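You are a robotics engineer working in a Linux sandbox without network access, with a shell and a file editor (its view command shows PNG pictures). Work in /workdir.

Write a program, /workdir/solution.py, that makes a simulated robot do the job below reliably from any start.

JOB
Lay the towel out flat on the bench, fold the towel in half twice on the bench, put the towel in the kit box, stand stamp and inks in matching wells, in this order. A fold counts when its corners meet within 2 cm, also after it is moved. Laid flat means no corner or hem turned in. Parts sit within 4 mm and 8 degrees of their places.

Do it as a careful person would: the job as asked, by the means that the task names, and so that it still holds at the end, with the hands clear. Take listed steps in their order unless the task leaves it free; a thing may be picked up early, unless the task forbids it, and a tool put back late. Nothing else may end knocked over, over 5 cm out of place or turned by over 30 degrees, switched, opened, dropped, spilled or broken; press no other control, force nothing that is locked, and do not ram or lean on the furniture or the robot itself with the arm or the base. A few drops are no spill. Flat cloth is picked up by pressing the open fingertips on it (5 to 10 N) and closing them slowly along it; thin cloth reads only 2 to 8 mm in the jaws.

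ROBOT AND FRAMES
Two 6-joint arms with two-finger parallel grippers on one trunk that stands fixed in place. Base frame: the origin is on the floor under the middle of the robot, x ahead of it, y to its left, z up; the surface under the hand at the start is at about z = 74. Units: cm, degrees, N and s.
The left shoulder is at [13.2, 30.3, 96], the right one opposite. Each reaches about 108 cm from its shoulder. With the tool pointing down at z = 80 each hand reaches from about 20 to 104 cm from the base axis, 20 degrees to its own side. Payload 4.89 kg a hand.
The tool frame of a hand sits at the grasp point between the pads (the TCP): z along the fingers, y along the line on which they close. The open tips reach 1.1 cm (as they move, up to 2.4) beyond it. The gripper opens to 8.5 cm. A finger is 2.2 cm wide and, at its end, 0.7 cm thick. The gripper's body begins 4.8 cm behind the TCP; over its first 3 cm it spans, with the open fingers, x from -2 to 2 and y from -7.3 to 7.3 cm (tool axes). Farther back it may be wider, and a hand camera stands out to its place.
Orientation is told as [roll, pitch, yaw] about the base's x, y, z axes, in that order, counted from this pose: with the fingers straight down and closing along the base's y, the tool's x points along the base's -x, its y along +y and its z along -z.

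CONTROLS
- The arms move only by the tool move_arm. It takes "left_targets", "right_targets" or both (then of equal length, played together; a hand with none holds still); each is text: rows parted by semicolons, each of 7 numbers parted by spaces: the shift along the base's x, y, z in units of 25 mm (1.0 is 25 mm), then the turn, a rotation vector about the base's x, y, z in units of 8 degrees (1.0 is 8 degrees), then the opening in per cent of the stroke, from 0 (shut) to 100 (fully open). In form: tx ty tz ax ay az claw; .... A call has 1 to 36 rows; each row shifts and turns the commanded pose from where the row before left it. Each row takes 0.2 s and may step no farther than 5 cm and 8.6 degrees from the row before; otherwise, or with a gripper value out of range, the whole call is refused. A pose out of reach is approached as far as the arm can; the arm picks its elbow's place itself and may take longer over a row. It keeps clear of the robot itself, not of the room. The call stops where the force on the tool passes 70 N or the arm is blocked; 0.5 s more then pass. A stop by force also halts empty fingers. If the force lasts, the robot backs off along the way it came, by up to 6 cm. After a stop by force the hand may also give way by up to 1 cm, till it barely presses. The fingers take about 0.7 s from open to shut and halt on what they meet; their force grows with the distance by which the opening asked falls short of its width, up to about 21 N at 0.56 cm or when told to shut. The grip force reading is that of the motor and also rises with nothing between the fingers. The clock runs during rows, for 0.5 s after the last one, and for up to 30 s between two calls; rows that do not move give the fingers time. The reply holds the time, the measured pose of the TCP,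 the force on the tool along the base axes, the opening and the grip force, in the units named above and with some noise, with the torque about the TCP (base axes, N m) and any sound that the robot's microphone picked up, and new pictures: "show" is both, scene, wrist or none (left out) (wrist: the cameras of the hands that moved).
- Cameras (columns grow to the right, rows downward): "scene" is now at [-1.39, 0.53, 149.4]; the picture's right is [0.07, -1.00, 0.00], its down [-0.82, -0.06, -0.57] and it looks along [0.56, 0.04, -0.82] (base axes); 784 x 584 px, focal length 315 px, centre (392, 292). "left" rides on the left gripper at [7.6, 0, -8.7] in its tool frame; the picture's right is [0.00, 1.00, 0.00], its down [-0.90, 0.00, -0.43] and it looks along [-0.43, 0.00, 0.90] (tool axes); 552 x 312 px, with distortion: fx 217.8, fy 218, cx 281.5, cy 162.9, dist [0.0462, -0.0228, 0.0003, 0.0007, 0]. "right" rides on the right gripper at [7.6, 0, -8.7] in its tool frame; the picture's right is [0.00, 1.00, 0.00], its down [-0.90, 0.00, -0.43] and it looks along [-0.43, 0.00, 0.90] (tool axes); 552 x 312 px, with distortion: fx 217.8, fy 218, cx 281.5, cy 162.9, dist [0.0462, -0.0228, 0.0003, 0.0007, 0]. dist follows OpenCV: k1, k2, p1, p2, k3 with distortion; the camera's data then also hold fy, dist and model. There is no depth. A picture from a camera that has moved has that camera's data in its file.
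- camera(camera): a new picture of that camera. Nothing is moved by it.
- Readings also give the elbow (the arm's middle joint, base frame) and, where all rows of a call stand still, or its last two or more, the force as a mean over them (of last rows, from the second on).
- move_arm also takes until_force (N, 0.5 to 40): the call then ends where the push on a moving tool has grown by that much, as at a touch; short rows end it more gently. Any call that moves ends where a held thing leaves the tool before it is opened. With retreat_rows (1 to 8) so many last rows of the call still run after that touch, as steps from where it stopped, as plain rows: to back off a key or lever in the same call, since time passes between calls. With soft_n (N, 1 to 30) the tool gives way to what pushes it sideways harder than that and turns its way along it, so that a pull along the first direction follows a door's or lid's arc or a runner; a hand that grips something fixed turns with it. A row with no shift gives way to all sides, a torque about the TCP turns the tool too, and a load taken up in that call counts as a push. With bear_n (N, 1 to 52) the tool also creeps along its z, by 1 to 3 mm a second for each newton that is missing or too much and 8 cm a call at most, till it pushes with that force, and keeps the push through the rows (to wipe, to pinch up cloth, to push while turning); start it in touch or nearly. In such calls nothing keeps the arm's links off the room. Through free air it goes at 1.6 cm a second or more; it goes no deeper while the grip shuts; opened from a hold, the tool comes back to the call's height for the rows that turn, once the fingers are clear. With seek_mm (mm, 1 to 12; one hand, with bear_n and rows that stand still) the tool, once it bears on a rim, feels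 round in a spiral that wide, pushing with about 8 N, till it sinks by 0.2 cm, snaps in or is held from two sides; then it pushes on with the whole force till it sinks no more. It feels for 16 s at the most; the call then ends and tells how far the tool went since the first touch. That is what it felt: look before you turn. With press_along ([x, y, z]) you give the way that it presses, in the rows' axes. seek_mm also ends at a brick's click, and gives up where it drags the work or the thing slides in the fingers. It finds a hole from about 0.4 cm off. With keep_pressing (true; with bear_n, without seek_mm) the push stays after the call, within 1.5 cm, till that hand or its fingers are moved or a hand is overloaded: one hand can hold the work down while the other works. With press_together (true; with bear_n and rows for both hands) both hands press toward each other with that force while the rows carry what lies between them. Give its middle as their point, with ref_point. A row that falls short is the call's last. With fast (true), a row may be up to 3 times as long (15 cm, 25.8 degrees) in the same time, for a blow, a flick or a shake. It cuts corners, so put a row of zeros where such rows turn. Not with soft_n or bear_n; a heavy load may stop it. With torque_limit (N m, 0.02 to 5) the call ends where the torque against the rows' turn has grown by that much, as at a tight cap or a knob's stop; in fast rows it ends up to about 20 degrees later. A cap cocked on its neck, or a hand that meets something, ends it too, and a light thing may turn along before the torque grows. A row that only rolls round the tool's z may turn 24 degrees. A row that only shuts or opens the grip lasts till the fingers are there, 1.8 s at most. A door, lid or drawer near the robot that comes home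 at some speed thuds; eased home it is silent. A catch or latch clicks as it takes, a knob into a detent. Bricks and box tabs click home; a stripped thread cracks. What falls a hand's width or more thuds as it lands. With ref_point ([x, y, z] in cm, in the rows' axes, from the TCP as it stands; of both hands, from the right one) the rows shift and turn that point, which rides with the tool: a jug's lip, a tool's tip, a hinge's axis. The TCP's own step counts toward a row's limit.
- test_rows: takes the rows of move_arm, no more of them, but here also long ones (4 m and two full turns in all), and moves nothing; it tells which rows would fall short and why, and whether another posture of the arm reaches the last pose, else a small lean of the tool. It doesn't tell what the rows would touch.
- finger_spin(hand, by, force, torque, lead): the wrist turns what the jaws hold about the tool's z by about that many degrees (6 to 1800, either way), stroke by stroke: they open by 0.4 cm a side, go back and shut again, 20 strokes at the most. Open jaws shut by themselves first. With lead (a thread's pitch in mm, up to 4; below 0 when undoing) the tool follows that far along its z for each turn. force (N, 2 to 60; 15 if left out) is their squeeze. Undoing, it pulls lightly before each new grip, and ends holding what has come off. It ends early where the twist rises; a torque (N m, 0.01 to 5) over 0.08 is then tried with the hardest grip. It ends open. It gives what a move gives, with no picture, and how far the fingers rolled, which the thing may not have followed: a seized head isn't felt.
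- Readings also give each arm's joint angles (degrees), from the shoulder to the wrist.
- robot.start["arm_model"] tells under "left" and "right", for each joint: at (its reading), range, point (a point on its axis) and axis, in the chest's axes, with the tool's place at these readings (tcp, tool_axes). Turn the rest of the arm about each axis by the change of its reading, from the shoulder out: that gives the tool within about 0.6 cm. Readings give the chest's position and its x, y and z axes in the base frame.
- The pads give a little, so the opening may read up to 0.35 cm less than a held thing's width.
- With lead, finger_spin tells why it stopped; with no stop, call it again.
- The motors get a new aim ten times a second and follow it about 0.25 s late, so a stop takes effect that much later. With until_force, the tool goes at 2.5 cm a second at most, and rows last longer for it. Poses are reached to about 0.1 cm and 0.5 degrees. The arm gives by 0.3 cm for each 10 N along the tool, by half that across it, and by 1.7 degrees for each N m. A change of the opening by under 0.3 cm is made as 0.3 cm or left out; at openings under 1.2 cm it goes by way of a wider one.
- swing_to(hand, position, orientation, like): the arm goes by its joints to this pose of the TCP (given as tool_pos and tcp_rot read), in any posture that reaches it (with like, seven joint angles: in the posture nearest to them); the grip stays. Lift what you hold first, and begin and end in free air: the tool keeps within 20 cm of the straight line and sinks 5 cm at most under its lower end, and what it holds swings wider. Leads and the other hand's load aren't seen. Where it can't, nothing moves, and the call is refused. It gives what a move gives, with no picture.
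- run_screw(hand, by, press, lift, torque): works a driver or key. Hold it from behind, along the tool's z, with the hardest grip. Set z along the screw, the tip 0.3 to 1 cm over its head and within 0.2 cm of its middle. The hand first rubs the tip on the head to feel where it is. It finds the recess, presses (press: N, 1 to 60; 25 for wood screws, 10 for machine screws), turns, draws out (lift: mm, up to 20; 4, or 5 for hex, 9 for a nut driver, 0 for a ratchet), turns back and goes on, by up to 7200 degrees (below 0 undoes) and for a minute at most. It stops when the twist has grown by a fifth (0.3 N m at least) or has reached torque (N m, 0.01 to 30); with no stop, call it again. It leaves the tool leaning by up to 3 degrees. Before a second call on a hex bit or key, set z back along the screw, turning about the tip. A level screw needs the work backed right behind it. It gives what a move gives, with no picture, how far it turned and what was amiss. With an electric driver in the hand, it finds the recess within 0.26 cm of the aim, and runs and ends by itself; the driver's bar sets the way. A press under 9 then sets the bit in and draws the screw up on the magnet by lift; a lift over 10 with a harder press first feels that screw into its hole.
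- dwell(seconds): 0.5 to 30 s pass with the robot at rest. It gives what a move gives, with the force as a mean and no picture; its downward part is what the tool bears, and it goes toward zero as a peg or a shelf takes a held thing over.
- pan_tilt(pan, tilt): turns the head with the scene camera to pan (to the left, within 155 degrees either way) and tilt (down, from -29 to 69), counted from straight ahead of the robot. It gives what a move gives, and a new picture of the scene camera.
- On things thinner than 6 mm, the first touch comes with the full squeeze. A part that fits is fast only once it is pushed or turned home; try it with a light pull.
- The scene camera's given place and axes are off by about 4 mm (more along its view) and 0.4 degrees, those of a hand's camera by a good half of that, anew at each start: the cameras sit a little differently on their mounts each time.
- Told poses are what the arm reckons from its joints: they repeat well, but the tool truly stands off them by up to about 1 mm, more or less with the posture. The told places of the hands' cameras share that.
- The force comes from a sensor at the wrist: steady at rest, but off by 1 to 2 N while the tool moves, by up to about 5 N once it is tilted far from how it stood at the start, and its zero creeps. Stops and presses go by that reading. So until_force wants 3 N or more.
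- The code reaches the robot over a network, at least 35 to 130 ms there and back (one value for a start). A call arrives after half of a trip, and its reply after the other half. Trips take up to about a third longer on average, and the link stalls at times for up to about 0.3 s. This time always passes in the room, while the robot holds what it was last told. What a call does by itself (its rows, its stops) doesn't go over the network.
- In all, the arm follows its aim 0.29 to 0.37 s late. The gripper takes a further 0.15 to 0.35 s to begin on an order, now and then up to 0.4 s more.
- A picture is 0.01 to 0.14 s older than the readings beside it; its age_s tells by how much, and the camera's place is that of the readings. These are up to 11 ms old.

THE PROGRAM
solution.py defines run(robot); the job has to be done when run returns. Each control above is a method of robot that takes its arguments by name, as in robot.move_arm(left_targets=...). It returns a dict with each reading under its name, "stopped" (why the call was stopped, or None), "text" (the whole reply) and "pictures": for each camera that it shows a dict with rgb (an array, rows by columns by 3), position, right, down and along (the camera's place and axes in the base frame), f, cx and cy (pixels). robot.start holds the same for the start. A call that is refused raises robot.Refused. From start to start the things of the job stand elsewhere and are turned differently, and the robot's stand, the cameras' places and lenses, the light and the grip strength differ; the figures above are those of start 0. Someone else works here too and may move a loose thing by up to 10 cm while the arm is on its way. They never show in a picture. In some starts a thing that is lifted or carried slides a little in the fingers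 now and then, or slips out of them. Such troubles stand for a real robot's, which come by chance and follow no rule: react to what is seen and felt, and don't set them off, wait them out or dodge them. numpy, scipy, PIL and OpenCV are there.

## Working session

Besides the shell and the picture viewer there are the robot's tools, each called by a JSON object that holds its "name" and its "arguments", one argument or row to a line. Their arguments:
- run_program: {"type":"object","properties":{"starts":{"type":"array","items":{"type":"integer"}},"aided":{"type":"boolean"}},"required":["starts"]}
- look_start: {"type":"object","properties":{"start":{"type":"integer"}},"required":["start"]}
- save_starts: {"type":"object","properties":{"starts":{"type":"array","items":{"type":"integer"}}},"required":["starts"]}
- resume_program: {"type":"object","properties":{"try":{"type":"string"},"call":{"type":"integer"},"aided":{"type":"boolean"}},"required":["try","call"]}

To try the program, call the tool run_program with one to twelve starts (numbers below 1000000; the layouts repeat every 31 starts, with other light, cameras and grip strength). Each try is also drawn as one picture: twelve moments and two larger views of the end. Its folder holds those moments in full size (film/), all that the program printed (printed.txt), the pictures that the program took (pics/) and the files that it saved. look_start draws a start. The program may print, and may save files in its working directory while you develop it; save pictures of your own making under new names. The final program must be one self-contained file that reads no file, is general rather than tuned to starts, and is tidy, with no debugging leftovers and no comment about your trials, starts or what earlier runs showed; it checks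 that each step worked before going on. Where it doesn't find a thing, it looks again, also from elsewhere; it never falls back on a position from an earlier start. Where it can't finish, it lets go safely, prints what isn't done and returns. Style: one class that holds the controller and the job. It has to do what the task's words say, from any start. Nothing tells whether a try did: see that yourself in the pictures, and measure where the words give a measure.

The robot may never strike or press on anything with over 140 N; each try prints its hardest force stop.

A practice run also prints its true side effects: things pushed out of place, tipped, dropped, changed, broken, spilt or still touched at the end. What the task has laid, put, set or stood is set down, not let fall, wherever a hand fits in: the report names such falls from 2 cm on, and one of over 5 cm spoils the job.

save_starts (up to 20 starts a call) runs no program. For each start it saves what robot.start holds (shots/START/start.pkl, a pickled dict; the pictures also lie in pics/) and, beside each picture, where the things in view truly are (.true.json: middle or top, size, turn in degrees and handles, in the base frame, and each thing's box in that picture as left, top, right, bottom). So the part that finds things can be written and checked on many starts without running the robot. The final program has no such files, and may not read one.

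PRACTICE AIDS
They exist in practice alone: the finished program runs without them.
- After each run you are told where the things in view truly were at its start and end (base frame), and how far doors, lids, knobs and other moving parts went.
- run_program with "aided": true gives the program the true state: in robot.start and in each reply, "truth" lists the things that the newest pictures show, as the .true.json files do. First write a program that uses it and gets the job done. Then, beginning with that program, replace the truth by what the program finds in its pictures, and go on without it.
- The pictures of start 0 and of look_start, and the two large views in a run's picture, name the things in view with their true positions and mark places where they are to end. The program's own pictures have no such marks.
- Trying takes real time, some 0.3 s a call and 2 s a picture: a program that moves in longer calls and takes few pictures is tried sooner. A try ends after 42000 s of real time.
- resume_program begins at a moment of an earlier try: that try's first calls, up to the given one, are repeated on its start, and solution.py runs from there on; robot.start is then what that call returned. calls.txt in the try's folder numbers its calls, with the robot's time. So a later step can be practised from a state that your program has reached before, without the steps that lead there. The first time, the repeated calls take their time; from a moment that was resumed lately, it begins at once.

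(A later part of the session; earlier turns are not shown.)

{"name": "run_program", "arguments": {
  "starts": [3,27,2,4,5,9,11,12,14,15],
  "aided": true
}}

```text
start 3: the program ran to its end; ended at 104 s after 54 calls; force stops 0; side effects: none; picture: runs/010_start3/film.png
truly, at the start (base frame, cm): towel middle [79.0, 38.4, 76.7], its own corners [[74.9, 51.4, 74.1], [85.2, 40.2, 74.1], [67.4, 31.9, 74.1], [78.8, 51.9, 77.3]], 17% lying open; bench top [82.3, -19.5, 74.0], turned -90.0 degrees; kit box top [58.8, -11.2, 74.5], turned -90.0 degrees; dot stamp middle [59.2, -36.7, 77.8], turned 178.0 degrees; red ink pot middle [67.3, -35.8, 76.9], turned -55.0 degrees; yellow ink pot middle [53.2, -38.3, 76.9], turned -82.0 degrees; green ink pot middle [46.7, -39.2, 76.9], turned -82.0 degrees; blue ink pot middle [72.8, -35.6, 76.9], turned -82.0 degrees; ink tray middle [59.8, -37.4, 74.5], turned -82.0 degrees; kit box middle [58.8, -14.5, 75.8], turned -90.0 degrees
truly, at the end (base frame, cm): towel middle [79.0, 38.4, 76.7], its own corners [[74.9, 51.4, 74.1], [85.2, 40.2, 74.1], [67.4, 31.9, 74.1], [78.8, 51.9, 77.3]], 17% lying open; bench top [82.3, -19.5, 74.0], turned -90.0 degrees; kit box top [58.8, -11.1, 74.5], turned -91.0 degrees; dot stamp middle [60.7, -25.1, 77.2], turned 92.0 degrees; red ink pot middle [67.3, -35.8, 76.9], turned -55.0 degrees; yellow ink pot middle [53.2, -38.3, 76.9], turned -82.0 degrees; green ink pot middle [46.7, -39.2, 76.9], turned -82.0 degrees; blue ink pot middle [72.8, -35.6, 76.9], turned -82.0 degrees; kit box middle [58.7, -14.4, 75.8], turned -91.0 degrees; ink tray middle [59.8, -37.4, 74.5], turned -82.0 degrees
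EXC on.py", line 714, in find_stamp
    raise RuntimeError("the stamp was not found")
RuntimeError: the stamp was not found

start 27: the program ran to its end; ended at 105 s after 54 calls; force stops 0; side effects: none; picture: runs/010_start27/film.png
truly, at the start (base frame, cm): towel middle [68.1, 37.6, 76.2], its own corners [[67.6, 50.8, 74.1], [73.5, 36.9, 74.1], [51.5, 34.9, 74.1], [74.1, 46.7, 74.1]], 20% lying open; bench top [82.3, -19.5, 74.0], turned -90.0 degrees; kit box top [58.8, -11.2, 74.5], turned -90.0 degrees; dot stamp middle [61.0, -39.8, 77.6], turned -78.0 degrees; red ink pot middle [67.8, -39.9, 76.9], turned 178.0 degrees; yellow ink pot middle [53.5, -39.3, 76.9], turned -89.0 degrees; green ink pot middle [46.9, -39.4, 76.9], turned -89.0 degrees; blue ink pot middle [73.7, -39.8, 76.9], turned 107.0 degrees; ink tray middle [60.1, -39.1, 74.5], turned -89.0 degrees; kit box middle [58.8, -14.5, 75.8], turned -90.0 degrees; yellow t-shirt middle [77.0, -77.5, 76.2], its own corners (two of the hem, then the upper outer ends) [[71.9, -79.8, 74.3], [77.4, -76.9, 74.2], [80.2, -83.7, 74.1], [72.6, -66.0, 74.1]], the middle of its top edge [81.5, -74.0, 74.2], 22% lying open
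truly, at the end (base frame, cm): towel middle [68.1, 37.6, 76.2], its own corners [[67.6, 50.8, 74.1], [73.5, 36.9, 74.1], [51.5, 34.9, 74.1], [74.1, 46.7, 74.1]], 20% lying open; bench top [82.3, -19.5, 74.0], turned -90.0 degrees; kit box top [58.7, -11.2, 74.5], turned -89.0 degrees; dot stamp middle [64.4, -25.9, 77.4], turned -89.0 degrees; red ink pot middle [67.8, -39.9, 76.9], turned 178.0 degrees; yellow ink pot middle [53.5, -39.3, 76.9], turned -89.0 degrees; green ink pot middle [46.9, -39.4, 76.9], turned -89.0 degrees; blue ink pot middle [73.7, -39.8, 76.9], turned 107.0 degrees; kit box middle [58.7, -14.5, 75.8], turned -89.0 degrees; ink tray middle [60.1, -39.1, 74.5], turned -89.0 degrees
EXC on.py", line 714, in find_stamp
    raise RuntimeError("the stamp was not found")
RuntimeError: the stamp was not found

start 2: the program ran to its end; ended at 92 s after 57 calls; force stops 0; side effects: none; picture: runs/010_start2/film.png
truly, at the start (base frame, cm): towel middle [64.0, 68.7, 76.2], its own corners [[56.5, 79.6, 74.1], [69.2, 70.8, 74.1], [53.1, 56.8, 74.2], [65.1, 79.3, 74.1]], 17% lying open; bench top [67.3, 10.5, 74.0], turned -90.0 degrees; kit box top [43.8, 18.8, 74.5], turned -90.0 degrees; dot stamp middle [47.8, -6.9, 77.6], turned 179.0 degrees; red ink pot middle [54.1, -6.0, 76.9], turned 98.0 degrees; yellow ink pot middle [41.2, -6.8, 76.9], turned -91.0 degrees; green ink pot middle [34.6, -6.7, 76.9], turned -91.0 degrees; blue ink pot middle [61.0, -7.2, 76.9], turned -91.0 degrees; ink tray middle [47.8, -6.9, 74.5], turned -91.0 degrees; kit box middle [43.8, 15.5, 75.8], turned -90.0 degrees
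truly, at the end (base frame, cm): towel middle [64.0, 68.7, 76.2], its own corners [[56.5, 79.6, 74.1], [69.2, 70.8, 74.1], [53.1, 56.8, 74.2], [65.1, 79.3, 74.1]], 17% lying open; bench top [67.3, 10.5, 74.0], turned -90.0 degrees; kit box top [43.9, 18.9, 74.5], turned -90.0 degrees; dot stamp middle [56.1, 3.8, 78.1], turned -142.0 degrees; red ink pot middle [54.1, -6.0, 76.9], turned 98.0 degrees; yellow ink pot middle [41.2, -6.8, 76.9], turned -91.0 degrees; green ink pot middle [34.6, -6.7, 76.9], turned -91.0 degrees; blue ink pot middle [61.0, -7.2, 76.9], turned -91.0 degrees; kit box middle [43.9, 15.6, 75.8], turned -90.0 degrees; ink tray middle [47.8, -6.9, 74.5], turned -91.0 degrees
EXC on.py", line 714, in find_stamp
    raise RuntimeError("the stamp was not found")
RuntimeError: the stamp was not found

start 4: the program ran to its end; ended at 102 s after 54 calls; force stops 0; side effects: none; picture: runs/010_start4/film.png
truly, at the start (base frame, cm): towel middle [75.1, 41.6, 76.3], its own corners [[68.3, 52.7, 74.1], [80.9, 44.3, 74.1], [68.9, 32.4, 74.1], [69.4, 52.3, 74.3]], 17% lying open; bench top [87.3, -14.5, 74.0], turned -90.0 degrees; kit box top [63.8, -6.2, 74.5], turned -90.0 degrees; dot stamp middle [68.7, -31.5, 77.6], turned -172.0 degrees; red ink pot middle [75.2, -30.6, 76.9], turned -82.0 degrees; yellow ink pot middle [62.2, -32.4, 76.9], turned -82.0 degrees; green ink pot middle [55.6, -33.3, 76.9], turned -82.0 degrees; blue ink pot middle [81.8, -29.7, 76.9], turned -82.0 degrees; ink tray middle [68.7, -31.5, 74.5], turned -82.0 degrees; kit box middle [63.8, -9.5, 75.8], turned -90.0 degrees
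truly, at the end (base frame, cm): towel middle [75.1, 41.6, 76.3], its own corners [[68.3, 52.7, 74.1], [80.9, 44.3, 74.1], [68.9, 32.4, 74.1], [69.4, 52.3, 74.3]], 17% lying open; bench top [87.3, -14.5, 74.0], turned -90.0 degrees; kit box top [64.0, -6.5, 74.5], turned -90.0 degrees; dot stamp middle [75.8, -20.7, 78.1], turned -180.0 degrees; red ink pot middle [75.2, -30.6, 76.9], turned -82.0 degrees; yellow ink pot middle [62.2, -32.4, 76.9], turned -82.0 degrees; green ink pot middle [55.6, -33.3, 76.9], turned -82.0 degrees; blue ink pot middle [81.8, -29.7, 76.9], turned -82.0 degrees; kit box middle [64.0, -9.8, 75.8], turned -90.0 degrees; ink tray middle [68.7, -31.5, 74.5], turned -82.0 degrees
EXC on.py", line 714, in find_stamp
    raise RuntimeError("the stamp was not found")
RuntimeError: the stamp was not found

start 5: the program ran to its end; ended at 42 s after 26 calls; force stops 0; side effects: none; picture: runs/010_start5/film.png
truly, at the start (base frame, cm): towel middle [82.5, 28.4, 76.5], its own corners [[81.6, 41.9, 74.1], [87.7, 27.5, 74.1], [71.2, 27.6, 74.1], [88.0, 37.8, 74.1]], 20% lying open; bench top [97.3, -34.5, 74.0], turned -90.0 degrees; kit box top [73.8, -26.2, 74.5], turned -90.0 degrees; dot stamp middle [73.4, -54.0, 77.6], turned 179.0 degrees; red ink pot middle [78.7, -53.9, 76.9], turned -12.0 degrees; yellow ink pot middle [66.8, -53.9, 76.9], turned -91.0 degrees; green ink pot middle [60.2, -53.7, 76.9], turned -91.0 degrees; blue ink pot middle [86.6, -54.3, 76.9], turned -91.0 degrees; kit box middle [73.8, -29.5, 75.8], turned -90.0 degrees; ink tray middle [73.4, -54.0, 74.5], turned -91.0 degrees
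truly, at the end (base frame, cm): towel middle [82.5, 28.4, 76.5], its own corners [[81.6, 41.9, 74.1], [87.7, 27.5, 74.1], [71.2, 27.6, 74.1], [88.0, 37.8, 74.1]], 20% lying open; bench top [97.3, -34.5, 74.0], turned -90.0 degrees; kit box top [73.8, -26.2, 74.5], turned -90.0 degrees; dot stamp middle [73.1, -53.7, 77.6], turned 177.0 degrees; red ink pot middle [78.8, -53.9, 76.9], turned -12.0 degrees; yellow ink pot middle [66.8, -53.9, 76.9], turned -91.0 degrees; green ink pot middle [60.2, -53.7, 76.9], turned -91.0 degrees; blue ink pot middle [86.6, -54.3, 76.9], turned -91.0 degrees; ink tray middle [73.4, -54.0, 74.5], turned -91.0 degrees; kit box middle [73.8, -29.5, 75.8], turned -90.0 degrees; yellow t-shirt middle [92.0, -92.5, 76.2], its own corners (two of the hem, then the upper outer ends) [[87.0, -94.8, 74.3], [92.4, -91.9, 74.2], [95.3, -98.7, 74.1], [87.6, -81.0, 74.1]], the middle of its top edge [96.6, -89.0, 74.2], 22% lying open
EXC )
RuntimeError: stopped in row 6 (right hand): the held thing left the tool; the commanded pose is now the measured one

start 9: the program ran to its end; ended at 41 s after 26 calls; force stops 0; side effects: none; picture: runs/010_start9/film.png
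truly, at the start (base frame, cm): towel middle [85.5, 32.2, 76.3], its own corners [[83.5, 45.6, 74.1], [91.1, 31.8, 74.1], [71.7, 26.9, 74.1], [89.0, 45.1, 74.7]], 20% lying open; bench top [92.3, -29.5, 74.0], turned -90.0 degrees; kit box top [68.8, -21.2, 74.5], turned -90.0 degrees; dot stamp middle [72.2, -46.4, 77.6], turned -174.0 degrees; red ink pot middle [78.7, -45.6, 76.9], turned -84.0 degrees; yellow ink pot middle [65.6, -47.1, 76.9], turned -84.0 degrees; green ink pot middle [59.1, -47.8, 76.9], turned -84.0 degrees; blue ink pot middle [85.3, -44.9, 76.9], turned -84.0 degrees; kit box middle [68.8, -24.5, 75.8], turned -90.0 degrees; ink tray middle [72.2, -46.4, 74.5], turned -84.0 degrees
truly, at the end (base frame, cm): towel middle [85.5, 32.2, 76.3], its own corners [[83.5, 45.6, 74.1], [91.1, 31.8, 74.1], [71.7, 26.9, 74.1], [89.0, 45.1, 74.7]], 20% lying open; bench top [92.3, -29.5, 74.0], turned -90.0 degrees; kit box top [68.8, -21.2, 74.5], turned -90.0 degrees; dot stamp middle [71.6, -46.3, 77.6], turned -176.0 degrees; red ink pot middle [78.7, -45.6, 76.9], turned -84.0 degrees; yellow ink pot middle [65.6, -47.1, 76.9], turned -84.0 degrees; green ink pot middle [59.1, -47.8, 76.9], turned -84.0 degrees; blue ink pot middle [85.3, -44.9, 76.9], turned -84.0 degrees; ink tray middle [72.2, -46.4, 74.5], turned -84.0 degrees; kit box middle [68.8, -24.5, 75.8], turned -90.0 degrees; yellow t-shirt middle [87.0, -87.5, 76.2], its own corners (two of the hem, then the upper outer ends) [[81.9, -89.8, 74.3], [87.4, -86.9, 74.2], [90.2, -93.7, 74.1], [82.6, -76.0, 74.1]], the middle of its top edge [91.5, -84.0, 74.2], 22% lying open
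EXC )
RuntimeError: stopped in row 6 (right hand): the held thing left the tool; the commanded pose is now the measured one

start 11: the program ran to its end; ended at 175 s after 83 calls; force stops 0; side effects: none; picture: runs/010_start11/film.png
truly, at the start (base frame, cm): towel middle [51.0, 49.5, 76.4], its own corners [[47.1, 62.4, 74.2], [57.1, 50.6, 74.1], [39.1, 42.3, 74.1], [48.7, 59.0, 77.1]], 17% lying open; bench top [62.3, -9.5, 74.0], turned -90.0 degrees; kit box top [38.8, -1.2, 74.5], turned -90.0 degrees; dot stamp middle [43.6, -28.6, 77.6], turned 178.0 degrees; red ink pot middle [50.6, -30.0, 76.9], turned -94.0 degrees; yellow ink pot middle [37.0, -28.3, 76.9], turned -92.0 degrees; green ink pot middle [30.4, -28.1, 76.9], turned -92.0 degrees; blue ink pot middle [56.8, -29.2, 76.9], turned -92.0 degrees; ink tray middle [43.6, -28.6, 74.5], turned -92.0 degrees; kit box middle [38.8, -4.5, 75.8], turned -90.0 degrees
truly, at the end (base frame, cm): towel middle [51.0, 49.5, 76.4], its own corners [[47.1, 62.4, 74.2], [57.1, 50.6, 74.1], [39.1, 42.3, 74.1], [48.7, 59.0, 77.1]], 17% lying open; bench top [62.3, -9.5, 74.0], turned -90.0 degrees; kit box top [39.4, -1.6, 74.5], turned -90.0 degrees; dot stamp middle [51.8, -15.0, 78.1], turned 143.0 degrees; red ink pot middle [50.6, -30.0, 76.9], turned -94.0 degrees; yellow ink pot middle [37.0, -28.3, 76.9], turned -92.0 degrees; green ink pot middle [30.4, -28.1, 76.9], turned -92.0 degrees; blue ink pot middle [56.8, -29.2, 76.9], turned -92.0 degrees; kit box middle [39.4, -4.9, 75.8], turned -90.0 degrees; ink tray middle [43.6, -28.6, 74.5], turned -92.0 degrees
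EXC on.py", line 714, in find_stamp
    raise RuntimeError("the stamp was not found")
RuntimeError: the stamp was not found

start 12: the program ran to its end; ended at 101 s after 54 calls; force stops 0; side effects: none; picture: runs/010_start12/film.png
truly, at the start (base frame, cm): towel middle [57.1, 67.9, 76.3], its own corners [[51.2, 80.2, 74.1], [62.8, 69.7, 74.1], [49.2, 58.2, 74.5], [58.3, 79.4, 75.4]], 19% lying open; bench top [62.3, 10.5, 74.0], turned -90.0 degrees; kit box top [38.8, 18.8, 74.5], turned -90.0 degrees; dot stamp middle [40.7, -8.0, 77.6], turned -177.0 degrees; red ink pot middle [47.3, -7.6, 76.9], turned -87.0 degrees; yellow ink pot middle [34.1, -8.3, 76.9], turned -87.0 degrees; green ink pot middle [27.5, -8.6, 76.9], turned -87.0 degrees; blue ink pot middle [53.9, -7.3, 76.9], turned -87.0 degrees; kit box middle [38.8, 15.5, 75.8], turned -90.0 degrees; ink tray middle [40.7, -8.0, 74.5], turned -87.0 degrees
truly, at the end (base frame, cm): towel middle [57.1, 67.9, 76.3], its own corners [[51.2, 80.2, 74.1], [62.8, 69.7, 74.1], [49.2, 58.2, 74.5], [58.3, 79.4, 75.4]], 19% lying open; bench top [62.3, 10.5, 74.0], turned -90.0 degrees; kit box top [39.1, 18.7, 74.5], turned -90.0 degrees; dot stamp middle [50.9, 4.5, 78.1], turned -180.0 degrees; red ink pot middle [47.3, -7.6, 76.9], turned -87.0 degrees; yellow ink pot middle [34.1, -8.3, 76.9], turned -87.0 degrees; green ink pot middle [27.5, -8.6, 76.9], turned -87.0 degrees; blue ink pot middle [53.9, -7.3, 76.9], turned -87.0 degrees; kit box middle [39.1, 15.4, 75.8], turned -90.0 degrees; ink tray middle [40.7, -8.0, 74.5], turned -87.0 degrees
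EXC on.py", line 714, in find_stamp
    raise RuntimeError("the stamp was not found")
RuntimeError: the stamp was not found

start 14: the program ran to its end; ended at 105 s after 54 calls; force stops 0; side effects: none; picture: runs/010_start14/film.png
truly, at the start (base frame, cm): towel middle [55.7, 69.1, 76.7], its own corners [[54.9, 82.6, 74.1], [62.0, 69.2, 74.1], [40.8, 66.3, 74.1], [59.1, 78.5, 77.3]], 16% lying open; bench top [62.3, 10.5, 74.0], turned -90.0 degrees; kit box top [38.8, 18.8, 74.5], turned -90.0 degrees; dot stamp middle [41.2, -7.9, 77.6], turned -168.0 degrees; red ink pot middle [47.6, -6.4, 76.9], turned -78.0 degrees; yellow ink pot middle [34.8, -9.3, 76.9], turned -78.0 degrees; green ink pot middle [28.3, -10.7, 76.9], turned -78.0 degrees; blue ink pot middle [54.1, -5.0, 76.9], turned -78.0 degrees; ink tray middle [41.2, -7.9, 74.5], turned -78.0 degrees; kit box middle [38.8, 15.5, 75.8], turned -90.0 degrees
truly, at the end (base frame, cm): towel middle [55.7, 69.1, 76.7], its own corners [[54.9, 82.6, 74.1], [62.0, 69.2, 74.1], [40.8, 66.3, 74.1], [59.1, 78.5, 77.3]], 16% lying open; bench top [62.3, 10.5, 74.0], turned -90.0 degrees; kit box top [38.8, 19.2, 74.5], turned -90.0 degrees; dot stamp middle [45.8, 4.8, 77.2], turned 7.0 degrees; red ink pot middle [47.6, -6.4, 76.9], turned -78.0 degrees; yellow ink pot middle [34.8, -9.3, 76.9], turned -78.0 degrees; green ink pot middle [28.3, -10.7, 76.9], turned -78.0 degrees; blue ink pot middle [54.1, -5.0, 76.9], turned -78.0 degrees; kit box middle [38.8, 15.9, 75.8], turned -90.0 degrees; ink tray middle [41.2, -7.9, 74.5], turned -78.0 degrees
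EXC on.py", line 714, in find_stamp
    raise RuntimeError("the stamp was not found")
RuntimeError: the stamp was not found

start 15: the program ran to its end; ended at 89 s after 53 calls; force stops 0; side effects: none; picture: runs/010_start15/film.png
truly, at the start (base frame, cm): towel middle [83.3, 38.6, 76.4], its own corners [[79.0, 51.1, 74.1], [89.6, 38.7, 74.1], [69.8, 28.1, 74.1], [82.5, 49.4, 75.8]], 16% lying open; bench top [97.3, -24.5, 74.0], turned -90.0 degrees; kit box top [73.8, -16.2, 74.5], turned -90.0 degrees; dot stamp middle [74.3, -44.1, 77.6], turned -176.0 degrees; red ink pot middle [80.9, -43.7, 76.9], turned -86.0 degrees; yellow ink pot middle [67.7, -44.6, 76.9], turned -86.0 degrees; green ink pot middle [61.1, -45.1, 76.9], turned -86.0 degrees; blue ink pot middle [87.5, -43.2, 76.9], turned -86.0 degrees; ink tray middle [74.3, -44.1, 74.5], turned -86.0 degrees; kit box middle [73.8, -19.5, 75.8], turned -90.0 degrees
truly, at the end (base frame, cm): towel middle [83.3, 38.6, 76.4], its own corners [[79.0, 51.1, 74.1], [89.6, 38.7, 74.1], [69.8, 28.1, 74.1], [82.5, 49.4, 75.8]], 16% lying open; bench top [97.3, -24.5, 74.0], turned -90.0 degrees; kit box top [74.0, -16.2, 74.5], turned -90.0 degrees; dot stamp middle [86.1, -30.2, 77.9], turned -180.0 degrees; red ink pot middle [80.9, -43.7, 76.9], turned -86.0 degrees; yellow ink pot middle [67.7, -44.6, 76.9], turned -86.0 degrees; green ink pot middle [61.1, -45.1, 76.9], turned -86.0 degrees; blue ink pot middle [87.5, -43.2, 76.9], turned -86.0 degrees; kit box middle [74.0, -19.5, 75.8], turned -90.0 degrees; ink tray middle [74.3, -44.1, 74.5], turned -86.0 degrees
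EXC on.py", line 714, in find_stamp
    raise RuntimeError("the stamp was not found")
RuntimeError: the stamp was not found
```

```bash
cd /workdir && for s in 9 4 14; do sed -n 19,36p runs/010_start$s/log.txt | grep -v "^ \|Trace" | cut -c1-190; echo; done; cd dev;  python3 mont.py ../tmp/a.png 3 0.6 $(ls ../runs/010_start4/film/*.png | sed -n 3,8p)
```

```text
19 t24 r26 seat/pick_stamp/clasp  r[71.8,-46.2,76.1,93.1,-0.2,-0.0] F[0.2,-0.9,1.3] w4.91 
20 t26 r28 seat/pick_stamp/clasp  r[71.8,-46.2,76.1,93.1,-0.2,-0.0] F[0.0,-1.0,1.4] w3.8 
21 t28 r29 pick_stamp/let_go_of_part/set_jaws  r[71.8,-46.2,76.1,93.1,-0.2,-0.0] F[-0.1,-1.0,1.2] w4.39 
22 t30 r30 seat/pick_stamp/let_go_of_part  r[71.8,-46.2,83.6,93.1,-0.2,-0.0] F[-0.1,-0.9,1.0] w4.39 
23 t33 r33 pick_stamp/clasp/travel  r[71.8,-46.2,81.5,2.8,-0.3,-0.0] F[0.7,-0.4,1.3] w5.8 
24 t36 r34 seat/pick_stamp/clasp  r[71.8,-46.1,75.6,2.9,0.1,0.2] F[0.9,0.3,1.4] w5.8 
25 t39 r37 seat/pick_stamp/clasp  r[71.8,-46.1,75.7,2.9,0.1,0.2] F[-0.2,0.1,1.5] w3.8 
26 t41 r39 seat/insert/set_down  r[71.8,-46.1,81.8,2.9,0.2,0.2] F[0.0,-0.6,1.0] w2.73 stopped in row 6 (right hand): the held thing left the tool; the commanded pose is now the

19 t25 r24 seat/pick_stamp/clasp  r[68.5,-31.4,76.2,95.9,-0.3,-0.3] F[-0.5,0.6,0.1] w4.92 
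20 t27 r26 seat/pick_stamp/clasp  r[68.6,-31.4,76.2,95.9,-0.3,-0.2] F[-0.4,0.8,0.1] w3.8 
21 t29 r27 pick_stamp/let_go_of_part/set_jaws  r[68.6,-31.4,76.2,95.9,-0.3,-0.2] F[-0.5,0.1,-0.1] w4.4 
22 t30 r28 seat/pick_stamp/let_go_of_part  r[68.6,-31.4,83.5,95.9,-0.3,-0.2] F[0.9,-0.5,-0.9] w4.4 
23 t34 r31 pick_stamp/clasp/travel  r[68.5,-31.4,81.5,6.0,-0.1,-0.1] F[0.1,0.3,0.1] w5.8 
24 t38 r33 seat/pick_stamp/clasp  r[68.5,-31.4,75.6,6.1,-0.1,-0.1] F[-0.2,-0.1,0.3] w5.8 
25 t40 r35 seat/pick_stamp/clasp  r[68.5,-31.4,75.7,6.1,0.2,0.0] F[-0.2,0.4,0.4] w3.8 
26 t42 r37 seat/insert/set_down  r[68.5,-31.4,80.0,6.1,0.2,0.0] F[0.1,0.3,-1.1] w3.8 
27 t44 r39 seat/insert/set_down  r[74.9,-20.2,79.9,0.2,0.1,0.1] F[0.4,0.2,-0.6] w3.8 
28 t47 r42 seat/insert/set_down  r[74.8,-20.2,76.9,0.5,-0.2,-0.1] F[0.2,-0.3,1.0] w3.8 stopped in row 12 (right hand): the force on the tool changed by as much as was asked; the
29 t64 r65 seat/insert  r[74.9,-20.6,76.6,1.2,-0.4,-0.0] F[2.3,1.3,4.6] w3.8 
30 t71 r71 seat/let_go_of_part/set_jaws  r[74.9,-20.6,76.6,1.2,-0.4,-0.0] F[0.1,0.1,-0.5] w4.0 
31 t73 r73 seat/let_go_of_part  r[74.7,-20.7,83.4,0.7,-0.4,-0.0] F[0.1,-0.4,-0.1] w4.36 
32 t74 r74 seat/top_felt  r[74.9,-20.6,83.4,0.7,0.1,-0.2] F[-0.6,0.1,-0.5] w0.0 
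33 t77 r76 seat/top_felt  r[75.0,-20.6,81.2,0.6,0.1,-0.2] F[0.1,0.1,0.9] w0.0 stopped in row 11 (right hand): the force on the tool changed by as much as was asked; the
34 t78 r77 seat/top_felt  r[74.8,-20.5,84.0,0.6,-0.1,0.3] F[0.2,0.2,-0.6] w0.0 
35 t80 r78 find_well/view_from/travel  r[76.6,-20.4,83.0,0.2,-0.2,-0.2] F[-0.3,1.2,0.0] w8.48 
36 t80 r78 seat/find_well/view_from right 

19 t25 r24 seat/pick_stamp/clasp  r[41.2,-7.8,76.1,102.2,0.2,0.2] F[0.2,0.3,0.7] w4.93 
20 t28 r27 seat/pick_stamp/clasp  r[41.2,-7.8,76.1,102.2,0.1,0.2] F[0.2,0.4,0.7] w3.81 
21 t30 r28 pick_stamp/let_go_of_part/set_jaws  r[41.2,-7.8,76.1,102.2,0.1,0.2] F[0.1,0.2,0.3] w4.41 
22 t32 r29 seat/pick_stamp/let_go_of_part  r[41.2,-7.8,83.5,102.2,0.1,0.2] F[0.4,0.5,0.1] w4.41 
23 t35 r31 pick_stamp/clasp/travel  r[41.2,-7.9,81.6,11.7,0.1,0.1] F[0.5,0.2,0.4] w5.81 
24 t39 r33 seat/pick_stamp/clasp  r[41.2,-7.9,75.5,12.1,-0.3,-0.1] F[0.2,0.4,-0.2] w5.81 
25 t41 r36 seat/pick_stamp/clasp  r[41.2,-7.9,75.5,12.1,-0.3,-0.1] F[-0.1,0.4,0.2] w3.81 
26 t43 r38 seat/insert/set_down  r[41.2,-7.9,81.8,12.1,-0.3,-0.1] F[0.1,0.8,-0.4] w3.81 
27 t46 r40 seat/insert/set_down  r[50.0,4.6,81.8,0.1,-0.0,0.1] F[0.2,0.1,0.1] w3.81 
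28 t50 r44 seat/insert/set_down  r[50.0,4.6,76.9,0.1,0.1,0.1] F[0.6,0.1,0.6] w3.81 stopped in row 18 (right hand): the force on the tool changed by as much as was asked; the
29 t67 r67 seat/insert  r[49.8,4.8,76.7,-0.3,0.3,-0.1] F[-0.9,-4.0,6.0] w3.81 
30 t73 r73 seat/let_go_of_part/set_jaws  r[49.8,4.8,76.6,-0.3,0.4,-0.1] F[0.1,0.4,0.0] w4.09 
31 t75 r75 seat/let_go_of_part  r[49.9,4.9,83.2,0.2,0.7,-0.7] F[0.0,0.5,-4.7] w4.09 
32 t77 r77 seat/top_felt  r[49.8,5.0,83.5,0.2,-0.5,0.6] F[0.1,0.3,-0.5] w3.81 
33 t80 r80 seat/top_felt  r[49.8,4.8,80.1,0.2,-0.3,0.1] F[0.3,0.6,-0.1] w3.81 
34 t82 r81 seat/top_felt  r[49.8,4.9,84.0,0.2,0.4,-0.2] F[0.2,0.1,-0.5] w3.81 
35 t83 r82 find_well/view_from/travel  r[51.7,4.7,83.0,-0.2,-0.3,0.1] F[0.1,-0.3,0.3] w8.47 
36 t83 r83 seat/find_well/view_from right 
```

```bash
cd /workdir && python3 - <<'E'
s=open('src/70_parts.py').read()
a=s.index('    def clasp(self'); b=s.index('    def pick_pot(self')
s=s[:a]+'''    def clasp(self, point, height, yaw, size, play=2.0):
        """Come down round a part and shut the right hand.  True if it feels the right size."""
        pose = self.at(point, TRAY_Z + height, yaw)
        self.travel({"right": self.shifted(pose, z=TRAY_Z + 7)}, over=TRAY_Z + 7, opening=size + play)
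        return self.move({"right": [pose]}, step=1.0, until_force=5) and self.squeeze(size)

    def squeeze(self, size):
        openings = [*np.linspace(self.opening["right"], size - 0.6, 6)[1:], 0, 0]
        self.opening["right"] = 0.0
        self.send({"right": [[0, 0, 0.004 * (-1) ** row, 0, 0, 0, 100 * opening / STROKE]
                             for row, opening in enumerate(openings)]})
        return abs(self.width("right") - size + 0.05) < 0.3

    def let_go_of_part(self, z=TRAY_Z + 9):
        self.set_jaws(["right"], min(self.width("right") + 0.7, STROKE))
        self.go({"right": [self.shifted(self.pose("right"), z=z)]}, step=2.0)

    def pick_stamp(self):
        """Square the block to the hand, then grip the knob with the tips resting on the block."""
        self.parts["stamp"], yaw = self.find_stamp()
        upright = self.heading(self.box.along)
        yaw = upright + self.wrap(yaw - upright, 90)
        yaw, crosswise = sorted((yaw, yaw + 90), key=lambda a: -min(self.finger_room("stamp", a), 3.8))
        if self.finger_room("stamp", crosswise) > 3.1:
            self.clasp(self.parts["stamp"], 1.6, crosswise, STAMP_SIDE, play=1.1)
            self.parts["stamp"] = self.pose("right")[:2]
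            self.let_go_of_part()
        if not self.clasp(self.parts["stamp"], 1.2, yaw, STAMP_SIDE):
            return False
        pose = self.pose("right")
        self.let_go_of_part(TRAY_Z + BLOCK_HEIGHT + 0.9)
        self.set_jaws(["right"], 2 * KNOB_RADIUS + 0.45)
        self.move({"right": [self.shifted(pose, z=TRAY_Z + BLOCK_HEIGHT - 0.8)]}, step=0.2, until_force=3)
        return self.squeeze(2 * KNOB_RADIUS)

'''+s[b:]
s=s.replace("deep = max(TRAY_Z + GRIP_HEIGHT[name], WELL_Z - 0.4) + 0.8","deep = TRAY_Z + GRIP_HEIGHT[name] + 0.8")
open('src/70_parts.py','w').write(s)
s=open('src/00_head.py').read()
s=s.replace('"stamp": 1.1,','"stamp": BLOCK_HEIGHT,')
open('src/00_head.py','w').write(s)
s=open('dev/harness.py').read()
s=s.replace("        return r\n","        if 'seek_mm' in kw: log('   ',[l for l in r['text'].split('\\n') if 'touch' in l or 'felt' in l or 'drag' in l])\n        if getattr(self,'watch',None) and hands: t=self.truth[self.watch]; log('      ',t['centre'],t['yaw'],t['tilt'],self.truth['kit box']['centre'],self.truth['kit box']['yaw'],np.round(self.pose('right'),2).tolist(),s['right_torque'])\n        return r\n")
open('dev/harness.py','w').write(s)
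E
sed -i 's/    j.survey()/    j.survey(); j.watch="dot stamp"/; s/(.stamp.,\*INKS)/("stamp",)/' dev/w2.py; dev/build.sh dev/harness.py dev/w2.py
```

```text
(no output)
```

{"name": "run_program", "arguments": {
  "starts": [3,4,9,14],
  "aided": true
}}

```text
start 3: the program ran to its end; ended at 72 s after 40 calls; force stops 0; side effects: none; picture: runs/011_start3/film.png
truly, at the start (base frame, cm): towel middle [79.0, 38.4, 76.7], its own corners [[74.9, 51.4, 74.1], [85.2, 40.2, 74.1], [67.4, 31.9, 74.1], [78.8, 51.9, 77.3]], 17% lying open; bench top [82.3, -19.5, 74.0], turned -90.0 degrees; kit box top [58.8, -11.2, 74.5], turned -90.0 degrees; dot stamp middle [59.2, -36.7, 77.8], turned 178.0 degrees; red ink pot middle [67.3, -35.8, 76.9], turned -55.0 degrees; yellow ink pot middle [53.2, -38.3, 76.9], turned -82.0 degrees; green ink pot middle [46.7, -39.2, 76.9], turned -82.0 degrees; blue ink pot middle [72.8, -35.6, 76.9], turned -82.0 degrees; ink tray middle [59.8, -37.4, 74.5], turned -82.0 degrees; kit box middle [58.8, -14.5, 75.8], turned -90.0 degrees
truly, at the end (base frame, cm): towel middle [79.0, 38.4, 76.7], its own corners [[74.9, 51.4, 74.1], [85.2, 40.2, 74.1], [67.4, 31.9, 74.1], [78.8, 51.9, 77.3]], 17% lying open; bench top [82.3, -19.5, 74.0], turned -90.0 degrees; kit box top [58.8, -11.2, 74.5], turned -90.0 degrees; dot stamp middle [69.8, -25.4, 77.6], turned 180.0 degrees; red ink pot middle [67.3, -35.8, 76.9], turned -55.0 degrees; yellow ink pot middle [53.2, -38.3, 76.9], turned -82.0 degrees; green ink pot middle [46.7, -39.2, 76.9], turned -82.0 degrees; blue ink pot middle [72.8, -35.6, 76.9], turned -82.0 degrees; kit box middle [58.8, -14.5, 75.8], turned -90.0 degrees; ink tray middle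 [59.8, -37.4, 74.5], turned -82.0 degrees

start 4: the program ran to its end; ended at 67 s after 39 calls; force stops 0; side effects: none; picture: runs/011_start4/film.png
truly, at the start (base frame, cm): towel middle [75.1, 41.6, 76.3], its own corners [[68.3, 52.7, 74.1], [80.9, 44.3, 74.1], [68.9, 32.4, 74.1], [69.4, 52.3, 74.3]], 17% lying open; bench top [87.3, -14.5, 74.0], turned -90.0 degrees; kit box top [63.8, -6.2, 74.5], turned -90.0 degrees; dot stamp middle [68.7, -31.5, 77.6], turned -172.0 degrees; red ink pot middle [75.2, -30.6, 76.9], turned -82.0 degrees; yellow ink pot middle [62.2, -32.4, 76.9], turned -82.0 degrees; green ink pot middle [55.6, -33.3, 76.9], turned -82.0 degrees; blue ink pot middle [81.8, -29.7, 76.9], turned -82.0 degrees; ink tray middle [68.7, -31.5, 74.5], turned -82.0 degrees; kit box middle [63.8, -9.5, 75.8], turned -90.0 degrees
truly, at the end (base frame, cm): towel middle [75.1, 41.6, 76.3], its own corners [[68.3, 52.7, 74.1], [80.9, 44.3, 74.1], [68.9, 32.4, 74.1], [69.4, 52.3, 74.3]], 17% lying open; bench top [87.3, -14.5, 74.0], turned -90.0 degrees; kit box top [63.8, -6.2, 74.5], turned -90.0 degrees; dot stamp middle [74.9, -20.4, 77.6], turned -180.0 degrees; red ink pot middle [75.3, -30.6, 76.9], turned -82.0 degrees; yellow ink pot middle [62.2, -32.4, 76.9], turned -82.0 degrees; green ink pot middle [55.6, -33.3, 76.9], turned -82.0 degrees; blue ink pot middle [81.8, -29.7, 76.9], turned -82.0 degrees; ink tray middle [68.7, -31.5, 74.5], turned -82.0 degrees; kit box middle [63.8, -9.5, 75.8], turned -90.0 degrees

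start 9: the program ran to its end; ended at 70 s after 40 calls; force stops 0; side effects: none; picture: runs/011_start9/film.png
truly, at the start (base frame, cm): towel middle [85.5, 32.2, 76.3], its own corners [[83.5, 45.6, 74.1], [91.1, 31.8, 74.1], [71.7, 26.9, 74.1], [89.0, 45.1, 74.7]], 20% lying open; bench top [92.3, -29.5, 74.0], turned -90.0 degrees; kit box top [68.8, -21.2, 74.5], turned -90.0 degrees; dot stamp middle [72.2, -46.4, 77.6], turned -174.0 degrees; red ink pot middle [78.7, -45.6, 76.9], turned -84.0 degrees; yellow ink pot middle [65.6, -47.1, 76.9], turned -84.0 degrees; green ink pot middle [59.1, -47.8, 76.9], turned -84.0 degrees; blue ink pot middle [85.3, -44.9, 76.9], turned -84.0 degrees; kit box middle [68.8, -24.5, 75.8], turned -90.0 degrees; ink tray middle [72.2, -46.4, 74.5], turned -84.0 degrees
truly, at the end (base frame, cm): towel middle [85.5, 32.2, 76.3], its own corners [[83.5, 45.6, 74.1], [91.1, 31.8, 74.1], [71.7, 26.9, 74.1], [89.0, 45.1, 74.7]], 20% lying open; bench top [92.3, -29.5, 74.0], turned -90.0 degrees; kit box top [68.8, -21.0, 74.5], turned -90.0 degrees; dot stamp middle [79.8, -35.2, 77.6], turned 180.0 degrees; red ink pot middle [78.7, -45.6, 76.9], turned -84.0 degrees; yellow ink pot middle [65.6, -47.1, 76.9], turned -84.0 degrees; green ink pot middle [59.1, -47.8, 76.9], turned -84.0 degrees; blue ink pot middle [85.3, -44.9, 76.9], turned -84.0 degrees; kit box middle [68.8, -24.3, 75.8], turned -90.0 degrees; ink tray middle [72.2, -46.4, 74.5], turned -84.0 degrees

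start 14: the program ran to its end; ended at 75 s after 40 calls; force stops 0; side effects: none; picture: runs/011_start14/film.png
truly, at the start (base frame, cm): towel middle [55.7, 69.1, 76.7], its own corners [[54.9, 82.6, 74.1], [62.0, 69.2, 74.1], [40.8, 66.3, 74.1], [59.1, 78.5, 77.3]], 16% lying open; bench top [62.3, 10.5, 74.0], turned -90.0 degrees; kit box top [38.8, 18.8, 74.5], turned -90.0 degrees; dot stamp middle [41.2, -7.9, 77.6], turned -168.0 degrees; red ink pot middle [47.6, -6.4, 76.9], turned -78.0 degrees; yellow ink pot middle [34.8, -9.3, 76.9], turned -78.0 degrees; green ink pot middle [28.3, -10.7, 76.9], turned -78.0 degrees; blue ink pot middle [54.1, -5.0, 76.9], turned -78.0 degrees; ink tray middle [41.2, -7.9, 74.5], turned -78.0 degrees; kit box middle [38.8, 15.5, 75.8], turned -90.0 degrees
truly, at the end (base frame, cm): towel middle [55.7, 69.1, 76.7], its own corners [[54.9, 82.6, 74.1], [62.0, 69.2, 74.1], [40.8, 66.3, 74.1], [59.1, 78.5, 77.3]], 16% lying open; bench top [62.3, 10.5, 74.0], turned -90.0 degrees; kit box top [38.7, 19.0, 74.5], turned -90.0 degrees; dot stamp middle [49.7, 4.8, 77.6], turned 179.0 degrees; red ink pot middle [47.6, -6.4, 76.9], turned -78.0 degrees; yellow ink pot middle [34.8, -9.3, 76.9], turned -78.0 degrees; green ink pot middle [28.3, -10.7, 76.9], turned -78.0 degrees; blue ink pot middle [54.1, -5.0, 76.9], turned -78.0 degrees; kit box middle [38.7, 15.7, 75.8], turned -90.0 degrees; ink tray middle [41.2, -7.9, 74.5], turned -78.0 degrees
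```

```bash
cd /workdir && for s in 3 9 14; do grep -A2 -E "^3[23] " runs/011_start$s/log.txt | head -6| cut -c1-260; echo; done
```

```text
32 t54 r50 seat/insert/set_down  r[70.0,-25.3,83.4,0.1,0.0,-0.1] F[-0.3,-0.8,-0.3] w2.55 
       [69.8, -25.3, 83.8] -180.0 0 [58.8, -14.5, 75.8] -90.0 [69.96, -25.25, 83.35, 0.1, 0.0, -0.1] [0.11, -0.06, -0.01]
33 t57 r53 seat/insert/set_down  r[69.9,-25.3,78.5,-0.4,0.1,-0.1] F[-0.6,-0.6,1.2] w2.55 stopped in row 17 (right hand): the force on the tool changed by as much as was asked; the
       [69.8, -25.2, 78.9] 180.0 0 [58.8, -14.5, 75.8] -90.0 [69.93, -25.25, 78.52, -0.4, 0.1, -0.1] [0.1, -0.1, 0.0]
34 t62 r59 seat/insert  r[69.9,-25.4,77.2,-0.4,-0.2,0.1] F[-0.4,0.2,0.9] w2.55 stopped in row 3 (right hand): it sank and bears again, or is held from two sides; the com

32 t52 r48 seat/insert/set_down  r[80.0,-35.2,83.4,0.2,0.1,-0.3] F[0.1,-0.6,-0.1] w2.55 
       [80.0, -35.2, 83.8] -180.0 0 [68.8, -24.5, 75.8] -90.0 [80.02, -35.16, 83.36, 0.2, 0.1, -0.3] [0.06, -0.01, 0.01]
33 t56 r52 seat/insert/set_down  r[80.0,-35.1,78.5,0.2,-0.0,0.1] F[-0.4,-0.7,1.6] w2.55 stopped in row 17 (right hand): the force on the tool changed by as much as was asked; the
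       [80.0, -35.1, 78.9] -180.0 0 [68.8, -24.5, 75.8] -90.0 [80.04, -35.15, 78.5, 0.2, -0.0, 0.1] [0.12, -0.09, 0.04]
34 t61 r58 seat/insert  r[79.8,-35.2,77.2,-0.3,-0.3,0.2] F[0.6,-0.2,0.7] w2.55 stopped in row 3 (right hand): it sank and bears again, or is held from two sides; the com

32 t56 r50 seat/insert/set_down  r[49.9,4.6,83.4,0.1,0.3,-0.1] F[-0.3,0.0,-0.4] w2.55 
       [49.9, 4.7, 83.8] 180.0 0 [38.8, 15.5, 75.8] -90.0 [49.89, 4.6, 83.35, 0.1, 0.3, -0.1] [0.0, -0.05, -0.02]
33 t60 r54 seat/insert/set_down  r[50.0,4.7,78.5,-0.2,0.0,0.0] F[0.0,0.0,1.9] w2.55 stopped in row 17 (right hand): the force on the tool changed by as much as was asked; the
       [50.0, 4.8, 78.9] 179.0 0 [38.8, 15.5, 75.8] -90.0 [50.02, 4.68, 78.49, -0.2, 0.0, 0.0] [-0.03, -0.02, 0.0]
34 t65 r60 seat/insert  r[49.7,4.8,77.2,-0.2,-0.2,0.0] F[0.4,-0.3,1.1] w2.55 stopped in row 3 (right hand): it sank and bears again, or is held from two sides; the com
```

```bash
cd /workdir && sed -i 's/1.86 - (row/1.76 - (row/' src/20_see.py && cat > dev/w3.py <<'E'
def pinch(j,g,force=7,rows=5):
    # g: hand->(pose, opening)
    for h,(p,o) in g.items(): j.opening[h]=o
    j.travel({h:j.shifted(p,z=BENCH_Z+1.0) for h,(p,o) in g.items()},over=BENCH_Z+4)
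    for h,(p,o) in g.items(): j.move({h:[j.shifted(p,z=BENCH_Z-1.2)]},step=0.3,ease=1,until_force=4)
    R={h:[[0.004*(-1)**k,0,0,0,0,0,100*w/STROKE] for k,w in enumerate([o,o,o,*np.linspace(o,0,rows+1)[1:],0,0,0])] for h,(p,o) in g.items()}
    j.send(R,bear_n=force)
    for h in g: j.opening[h]=0
@guarded
def run(j):
    j.tw(); C0=np.array(j.truth['towel']['own_corners'])[:,:2]
    u=j.unit(C0[3]-C0[2]); n=-j.leftward(u); idx={'left':3,'right':2}
    for ang,depth,margin,roll in [(45,3.2,.8,2),(45,3.2,.8,0),(45,3.2,.8,4),(0,2.6,.8,2),(45,2.6,.8,2),(45,4,.8,2)]:
        C=np.array(j.truth['towel']['own_corners'])[:,:2]; g={}; outs={}
        for h in HANDS:
            out=np.cos(np.radians(ang))*n+SIDE[h]*np.sin(np.radians(ang))*u; outs[h]=out
            tip=C[idx[h]]-(SIDE[h]*u*0.9 if ang==0 else 0)
            g[h]=(j.at(tip-out*(depth-margin)/2,74,j.heading(out)-90*SIDE[h],-roll*out),depth+margin)
        pinch(j,g)
        j.move({h:[j.shifted(g[h][0],-1.0*n,z=78)] for h in HANDS},step=1.5)
        K=np.array(j.truth['towel']['own_corners'])
        log('TRIAL',ang,depth,margin,roll,[(j.width(h),K[idx[h]]-j.pose(h)[:3]) for h in HANDS])
        j.picture('left')
        P={h:j.at(C0[idx[h]]-(SIDE[h]*u*0.9 if ang==0 else 0)-1.8*outs[h],75.0,g[h][0][3],-35*outs[h]) for h in HANDS}
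        j.move({h:[P[h]] for h in HANDS},step=1.5)
        j.set_jaws(HANDS,1.6)
        j.move({h:[j.shifted(P[h],3.5*outs[h],z=75.5),j.at(P[h][:2]+4*outs[h],84,P[h][3])] for h in HANDS},step=2)
        K=np.array(j.truth['towel']['own_corners']); log('  AFTER',[(K[idx[h]]-[*C0[idx[h]],74]) for h in HANDS],j.truth['towel']['lies_open'])
        j.picture('left')
E
dev/build.sh dev/harness.py dev/w3.py
```

```text
(no output)
```

{"name": "resume_program", "arguments": {
  "try": "004_start8",
  "call": 20,
  "aided": true
}}

```text
start 8: the program ran to its end; ended at 194 s after 60 calls; force stops 0; side effects: none; picture: runs/012_start8/film.png
truly, at the start (base frame, cm): towel middle [55.6, 36.4, 76.4], its own corners [[50.2, 48.7, 74.1], [60.9, 37.1, 74.1], [44.8, 27.1, 74.1], [58.8, 45.9, 74.1]], 18% lying open; bench top [67.3, -24.5, 74.0], turned -90.0 degrees; kit box top [43.8, -16.2, 74.5], turned -90.0 degrees; dot stamp middle [48.0, -42.9, 77.6], turned -170.0 degrees; red ink pot middle [54.5, -41.7, 76.9], turned -80.0 degrees; yellow ink pot middle [42.3, -42.9, 76.9], turned -169.0 degrees; green ink pot middle [35.0, -45.2, 76.9], turned -80.0 degrees; blue ink pot middle [61.0, -40.5, 76.9], turned -80.0 degrees; ink tray middle [48.0, -42.9, 74.5], turned -80.0 degrees; kit box middle [43.8, -19.5, 75.8], turned -90.0 degrees
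truly, at the end (base frame, cm): towel middle [51.4, 23.0, 74.3], its own corners [[33.0, 41.1, 77.2], [44.2, -2.0, 74.3], [65.4, 2.0, 76.4], [55.3, 46.6, 75.9]], 76% lying open; bench top [67.3, -24.5, 74.0], turned -90.0 degrees; kit box top [43.8, -16.2, 74.5], turned -90.0 degrees; kit box middle [43.8, -19.5, 75.8], turned -90.0 degrees
```

```bash
cd /workdir; sed -n 1,12p runs/012_start8/log.txt | cut -c1-200; grep -E "TRIAL|AFTER|Err" runs/012_start8/log.txt | sed 's/array//g'; cd dev; rm ../tmp/a.png; python3 mont.py ../tmp/a.png 4 0.7 $(ls ../runs/012_start8/pics/*_left.png | tail -12)
```

```text
   TOWEL  [[35.0,47.8,75.0],[35.6,1.5,74.3],[64.9,1.8,74.5],[59.2,48.7,74.5]] 0.83 76.2
1 t74 r2 travel  l[58.5,47.7,74.9,-38.2,-1.0,-1.6] F[-0.3,-0.3,0.3] w4.01 r[64.0,2.6,74.9,51.6,-1.2,0.8] F[-0.2,-0.4,0.1] w4.01 
2 t76 r7   l[58.5,47.7,74.0,-38.1,-1.0,-1.6] F[-0.5,-0.8,1.5] w4.01 stopped in row 6 (left hand): the force on the tool changed by as much as was asked; the c
3 t78 r16   r[64.0,2.6,74.0,51.6,-1.2,0.9] F[-0.1,-0.1,1.4] w4.01 stopped in row 6 (right hand): the force on the tool changed by as much as was asked; the 
4 t82 r38   l[58.5,47.6,74.1,-38.1,-0.9,-2.1] F[-1.3,-5.9,8.2] w0.24 r[63.9,2.7,74.2,51.9,-1.2,1.3] F[-1.3,4.5,6.3] w0.17 
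5 t84 r48   l[57.5,47.8,77.8,-38.1,-1.3,-1.3] F[0.0,-0.9,-0.3] w0.24 r[63.0,2.3,77.6,51.8,-1.8,1.1] F[-0.2,0.7,-0.3] w0.17 
TRIAL 45 3.2 0.8 2 [(0.24, array([ 0.1, -0.1,  0.9])), (0.17, array([0.1, 0.2, 0.3]))]
6 t84 r49  left 
7 t86 r61   l[58.0,47.3,74.9,-38.2,-21.8,-27.2] F[-1.5,-0.4,1.8] w0.24 r[63.5,2.9,75.0,52.1,-27.6,21.4] F[-0.1,0.2,-0.2] w0.17 
8 t87 r65 set_jaws  l[58.0,47.3,75.0,-38.2,-21.8,-27.2] F[-1.5,-0.6,1.8] w1.63 r[63.5,2.9,75.1,52.1,-27.6,21.4] F[-0.3,0.4,-0.4] w1.56 
9 t90 r69   l[60.6,50.4,84.0,-38.0,0.4,-0.3] F[-0.8,-0.6,-0.3] w1.63 r[66.6,0.4,84.0,51.8,0.1,0.3] F[-0.1,0.3,-0.3] w1.56 
  AFTER [array([0.4, 0.1, 0.8]), array([0.8, 1.2, 0.8])] 0.84
TRIAL 45 3.2 0.8 2 [(0.24, ([ 0.1, -0.1,  0.9])), (0.17, ([0.1, 0.2, 0.3]))]
  AFTER [([0.4, 0.1, 0.8]), ([0.8, 1.2, 0.8])] 0.84
TRIAL 45 3.2 0.8 0 [(0.27, ([-0. ,  0.1,  0.4])), (0.17, ([0.1, 0.1, 1.3]))]
  AFTER [([ 0.9, -0.2,  0.2]), ([1.8, 1.5, 0.4])] 0.85
TRIAL 45 3.2 0.8 4 [(0.24, ([ 0.4,  0.4, -0.6])), (0.17, ([-0.2, -0.3,  1.4]))]
  AFTER [([ 1. , -1.7,  0.1]), ([2. , 1.3, 0.9])] 0.83
TRIAL 0 2.6 0.8 2 [(0.24, ([-0.1,  1.3, -0.1])), (0.17, ([ 0.1, -0.7,  1.2]))]
  AFTER [([-3.2, -0.7,  2.7]), ([-2.8,  1. ,  0.3])] 0.76
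TRIAL 45 2.6 0.8 2 [(0.07, ([-1.3,  1. ,  0.2])), (0.17, ([0.2, 0.2, 0. ]))]
  AFTER [([-2.9, -0.5,  2.5]), ([-1.5,  0.9,  1.2])] 0.76
TRIAL 45 4 0.8 2 [(0.2, ([-0.3,  0.2,  1.6])), (0.24, ([-0.1, -0.2,  1. ]))]
  AFTER [([-3.9, -2.1,  1.9]), ([0.5, 0.2, 2.4])] 0.76
```

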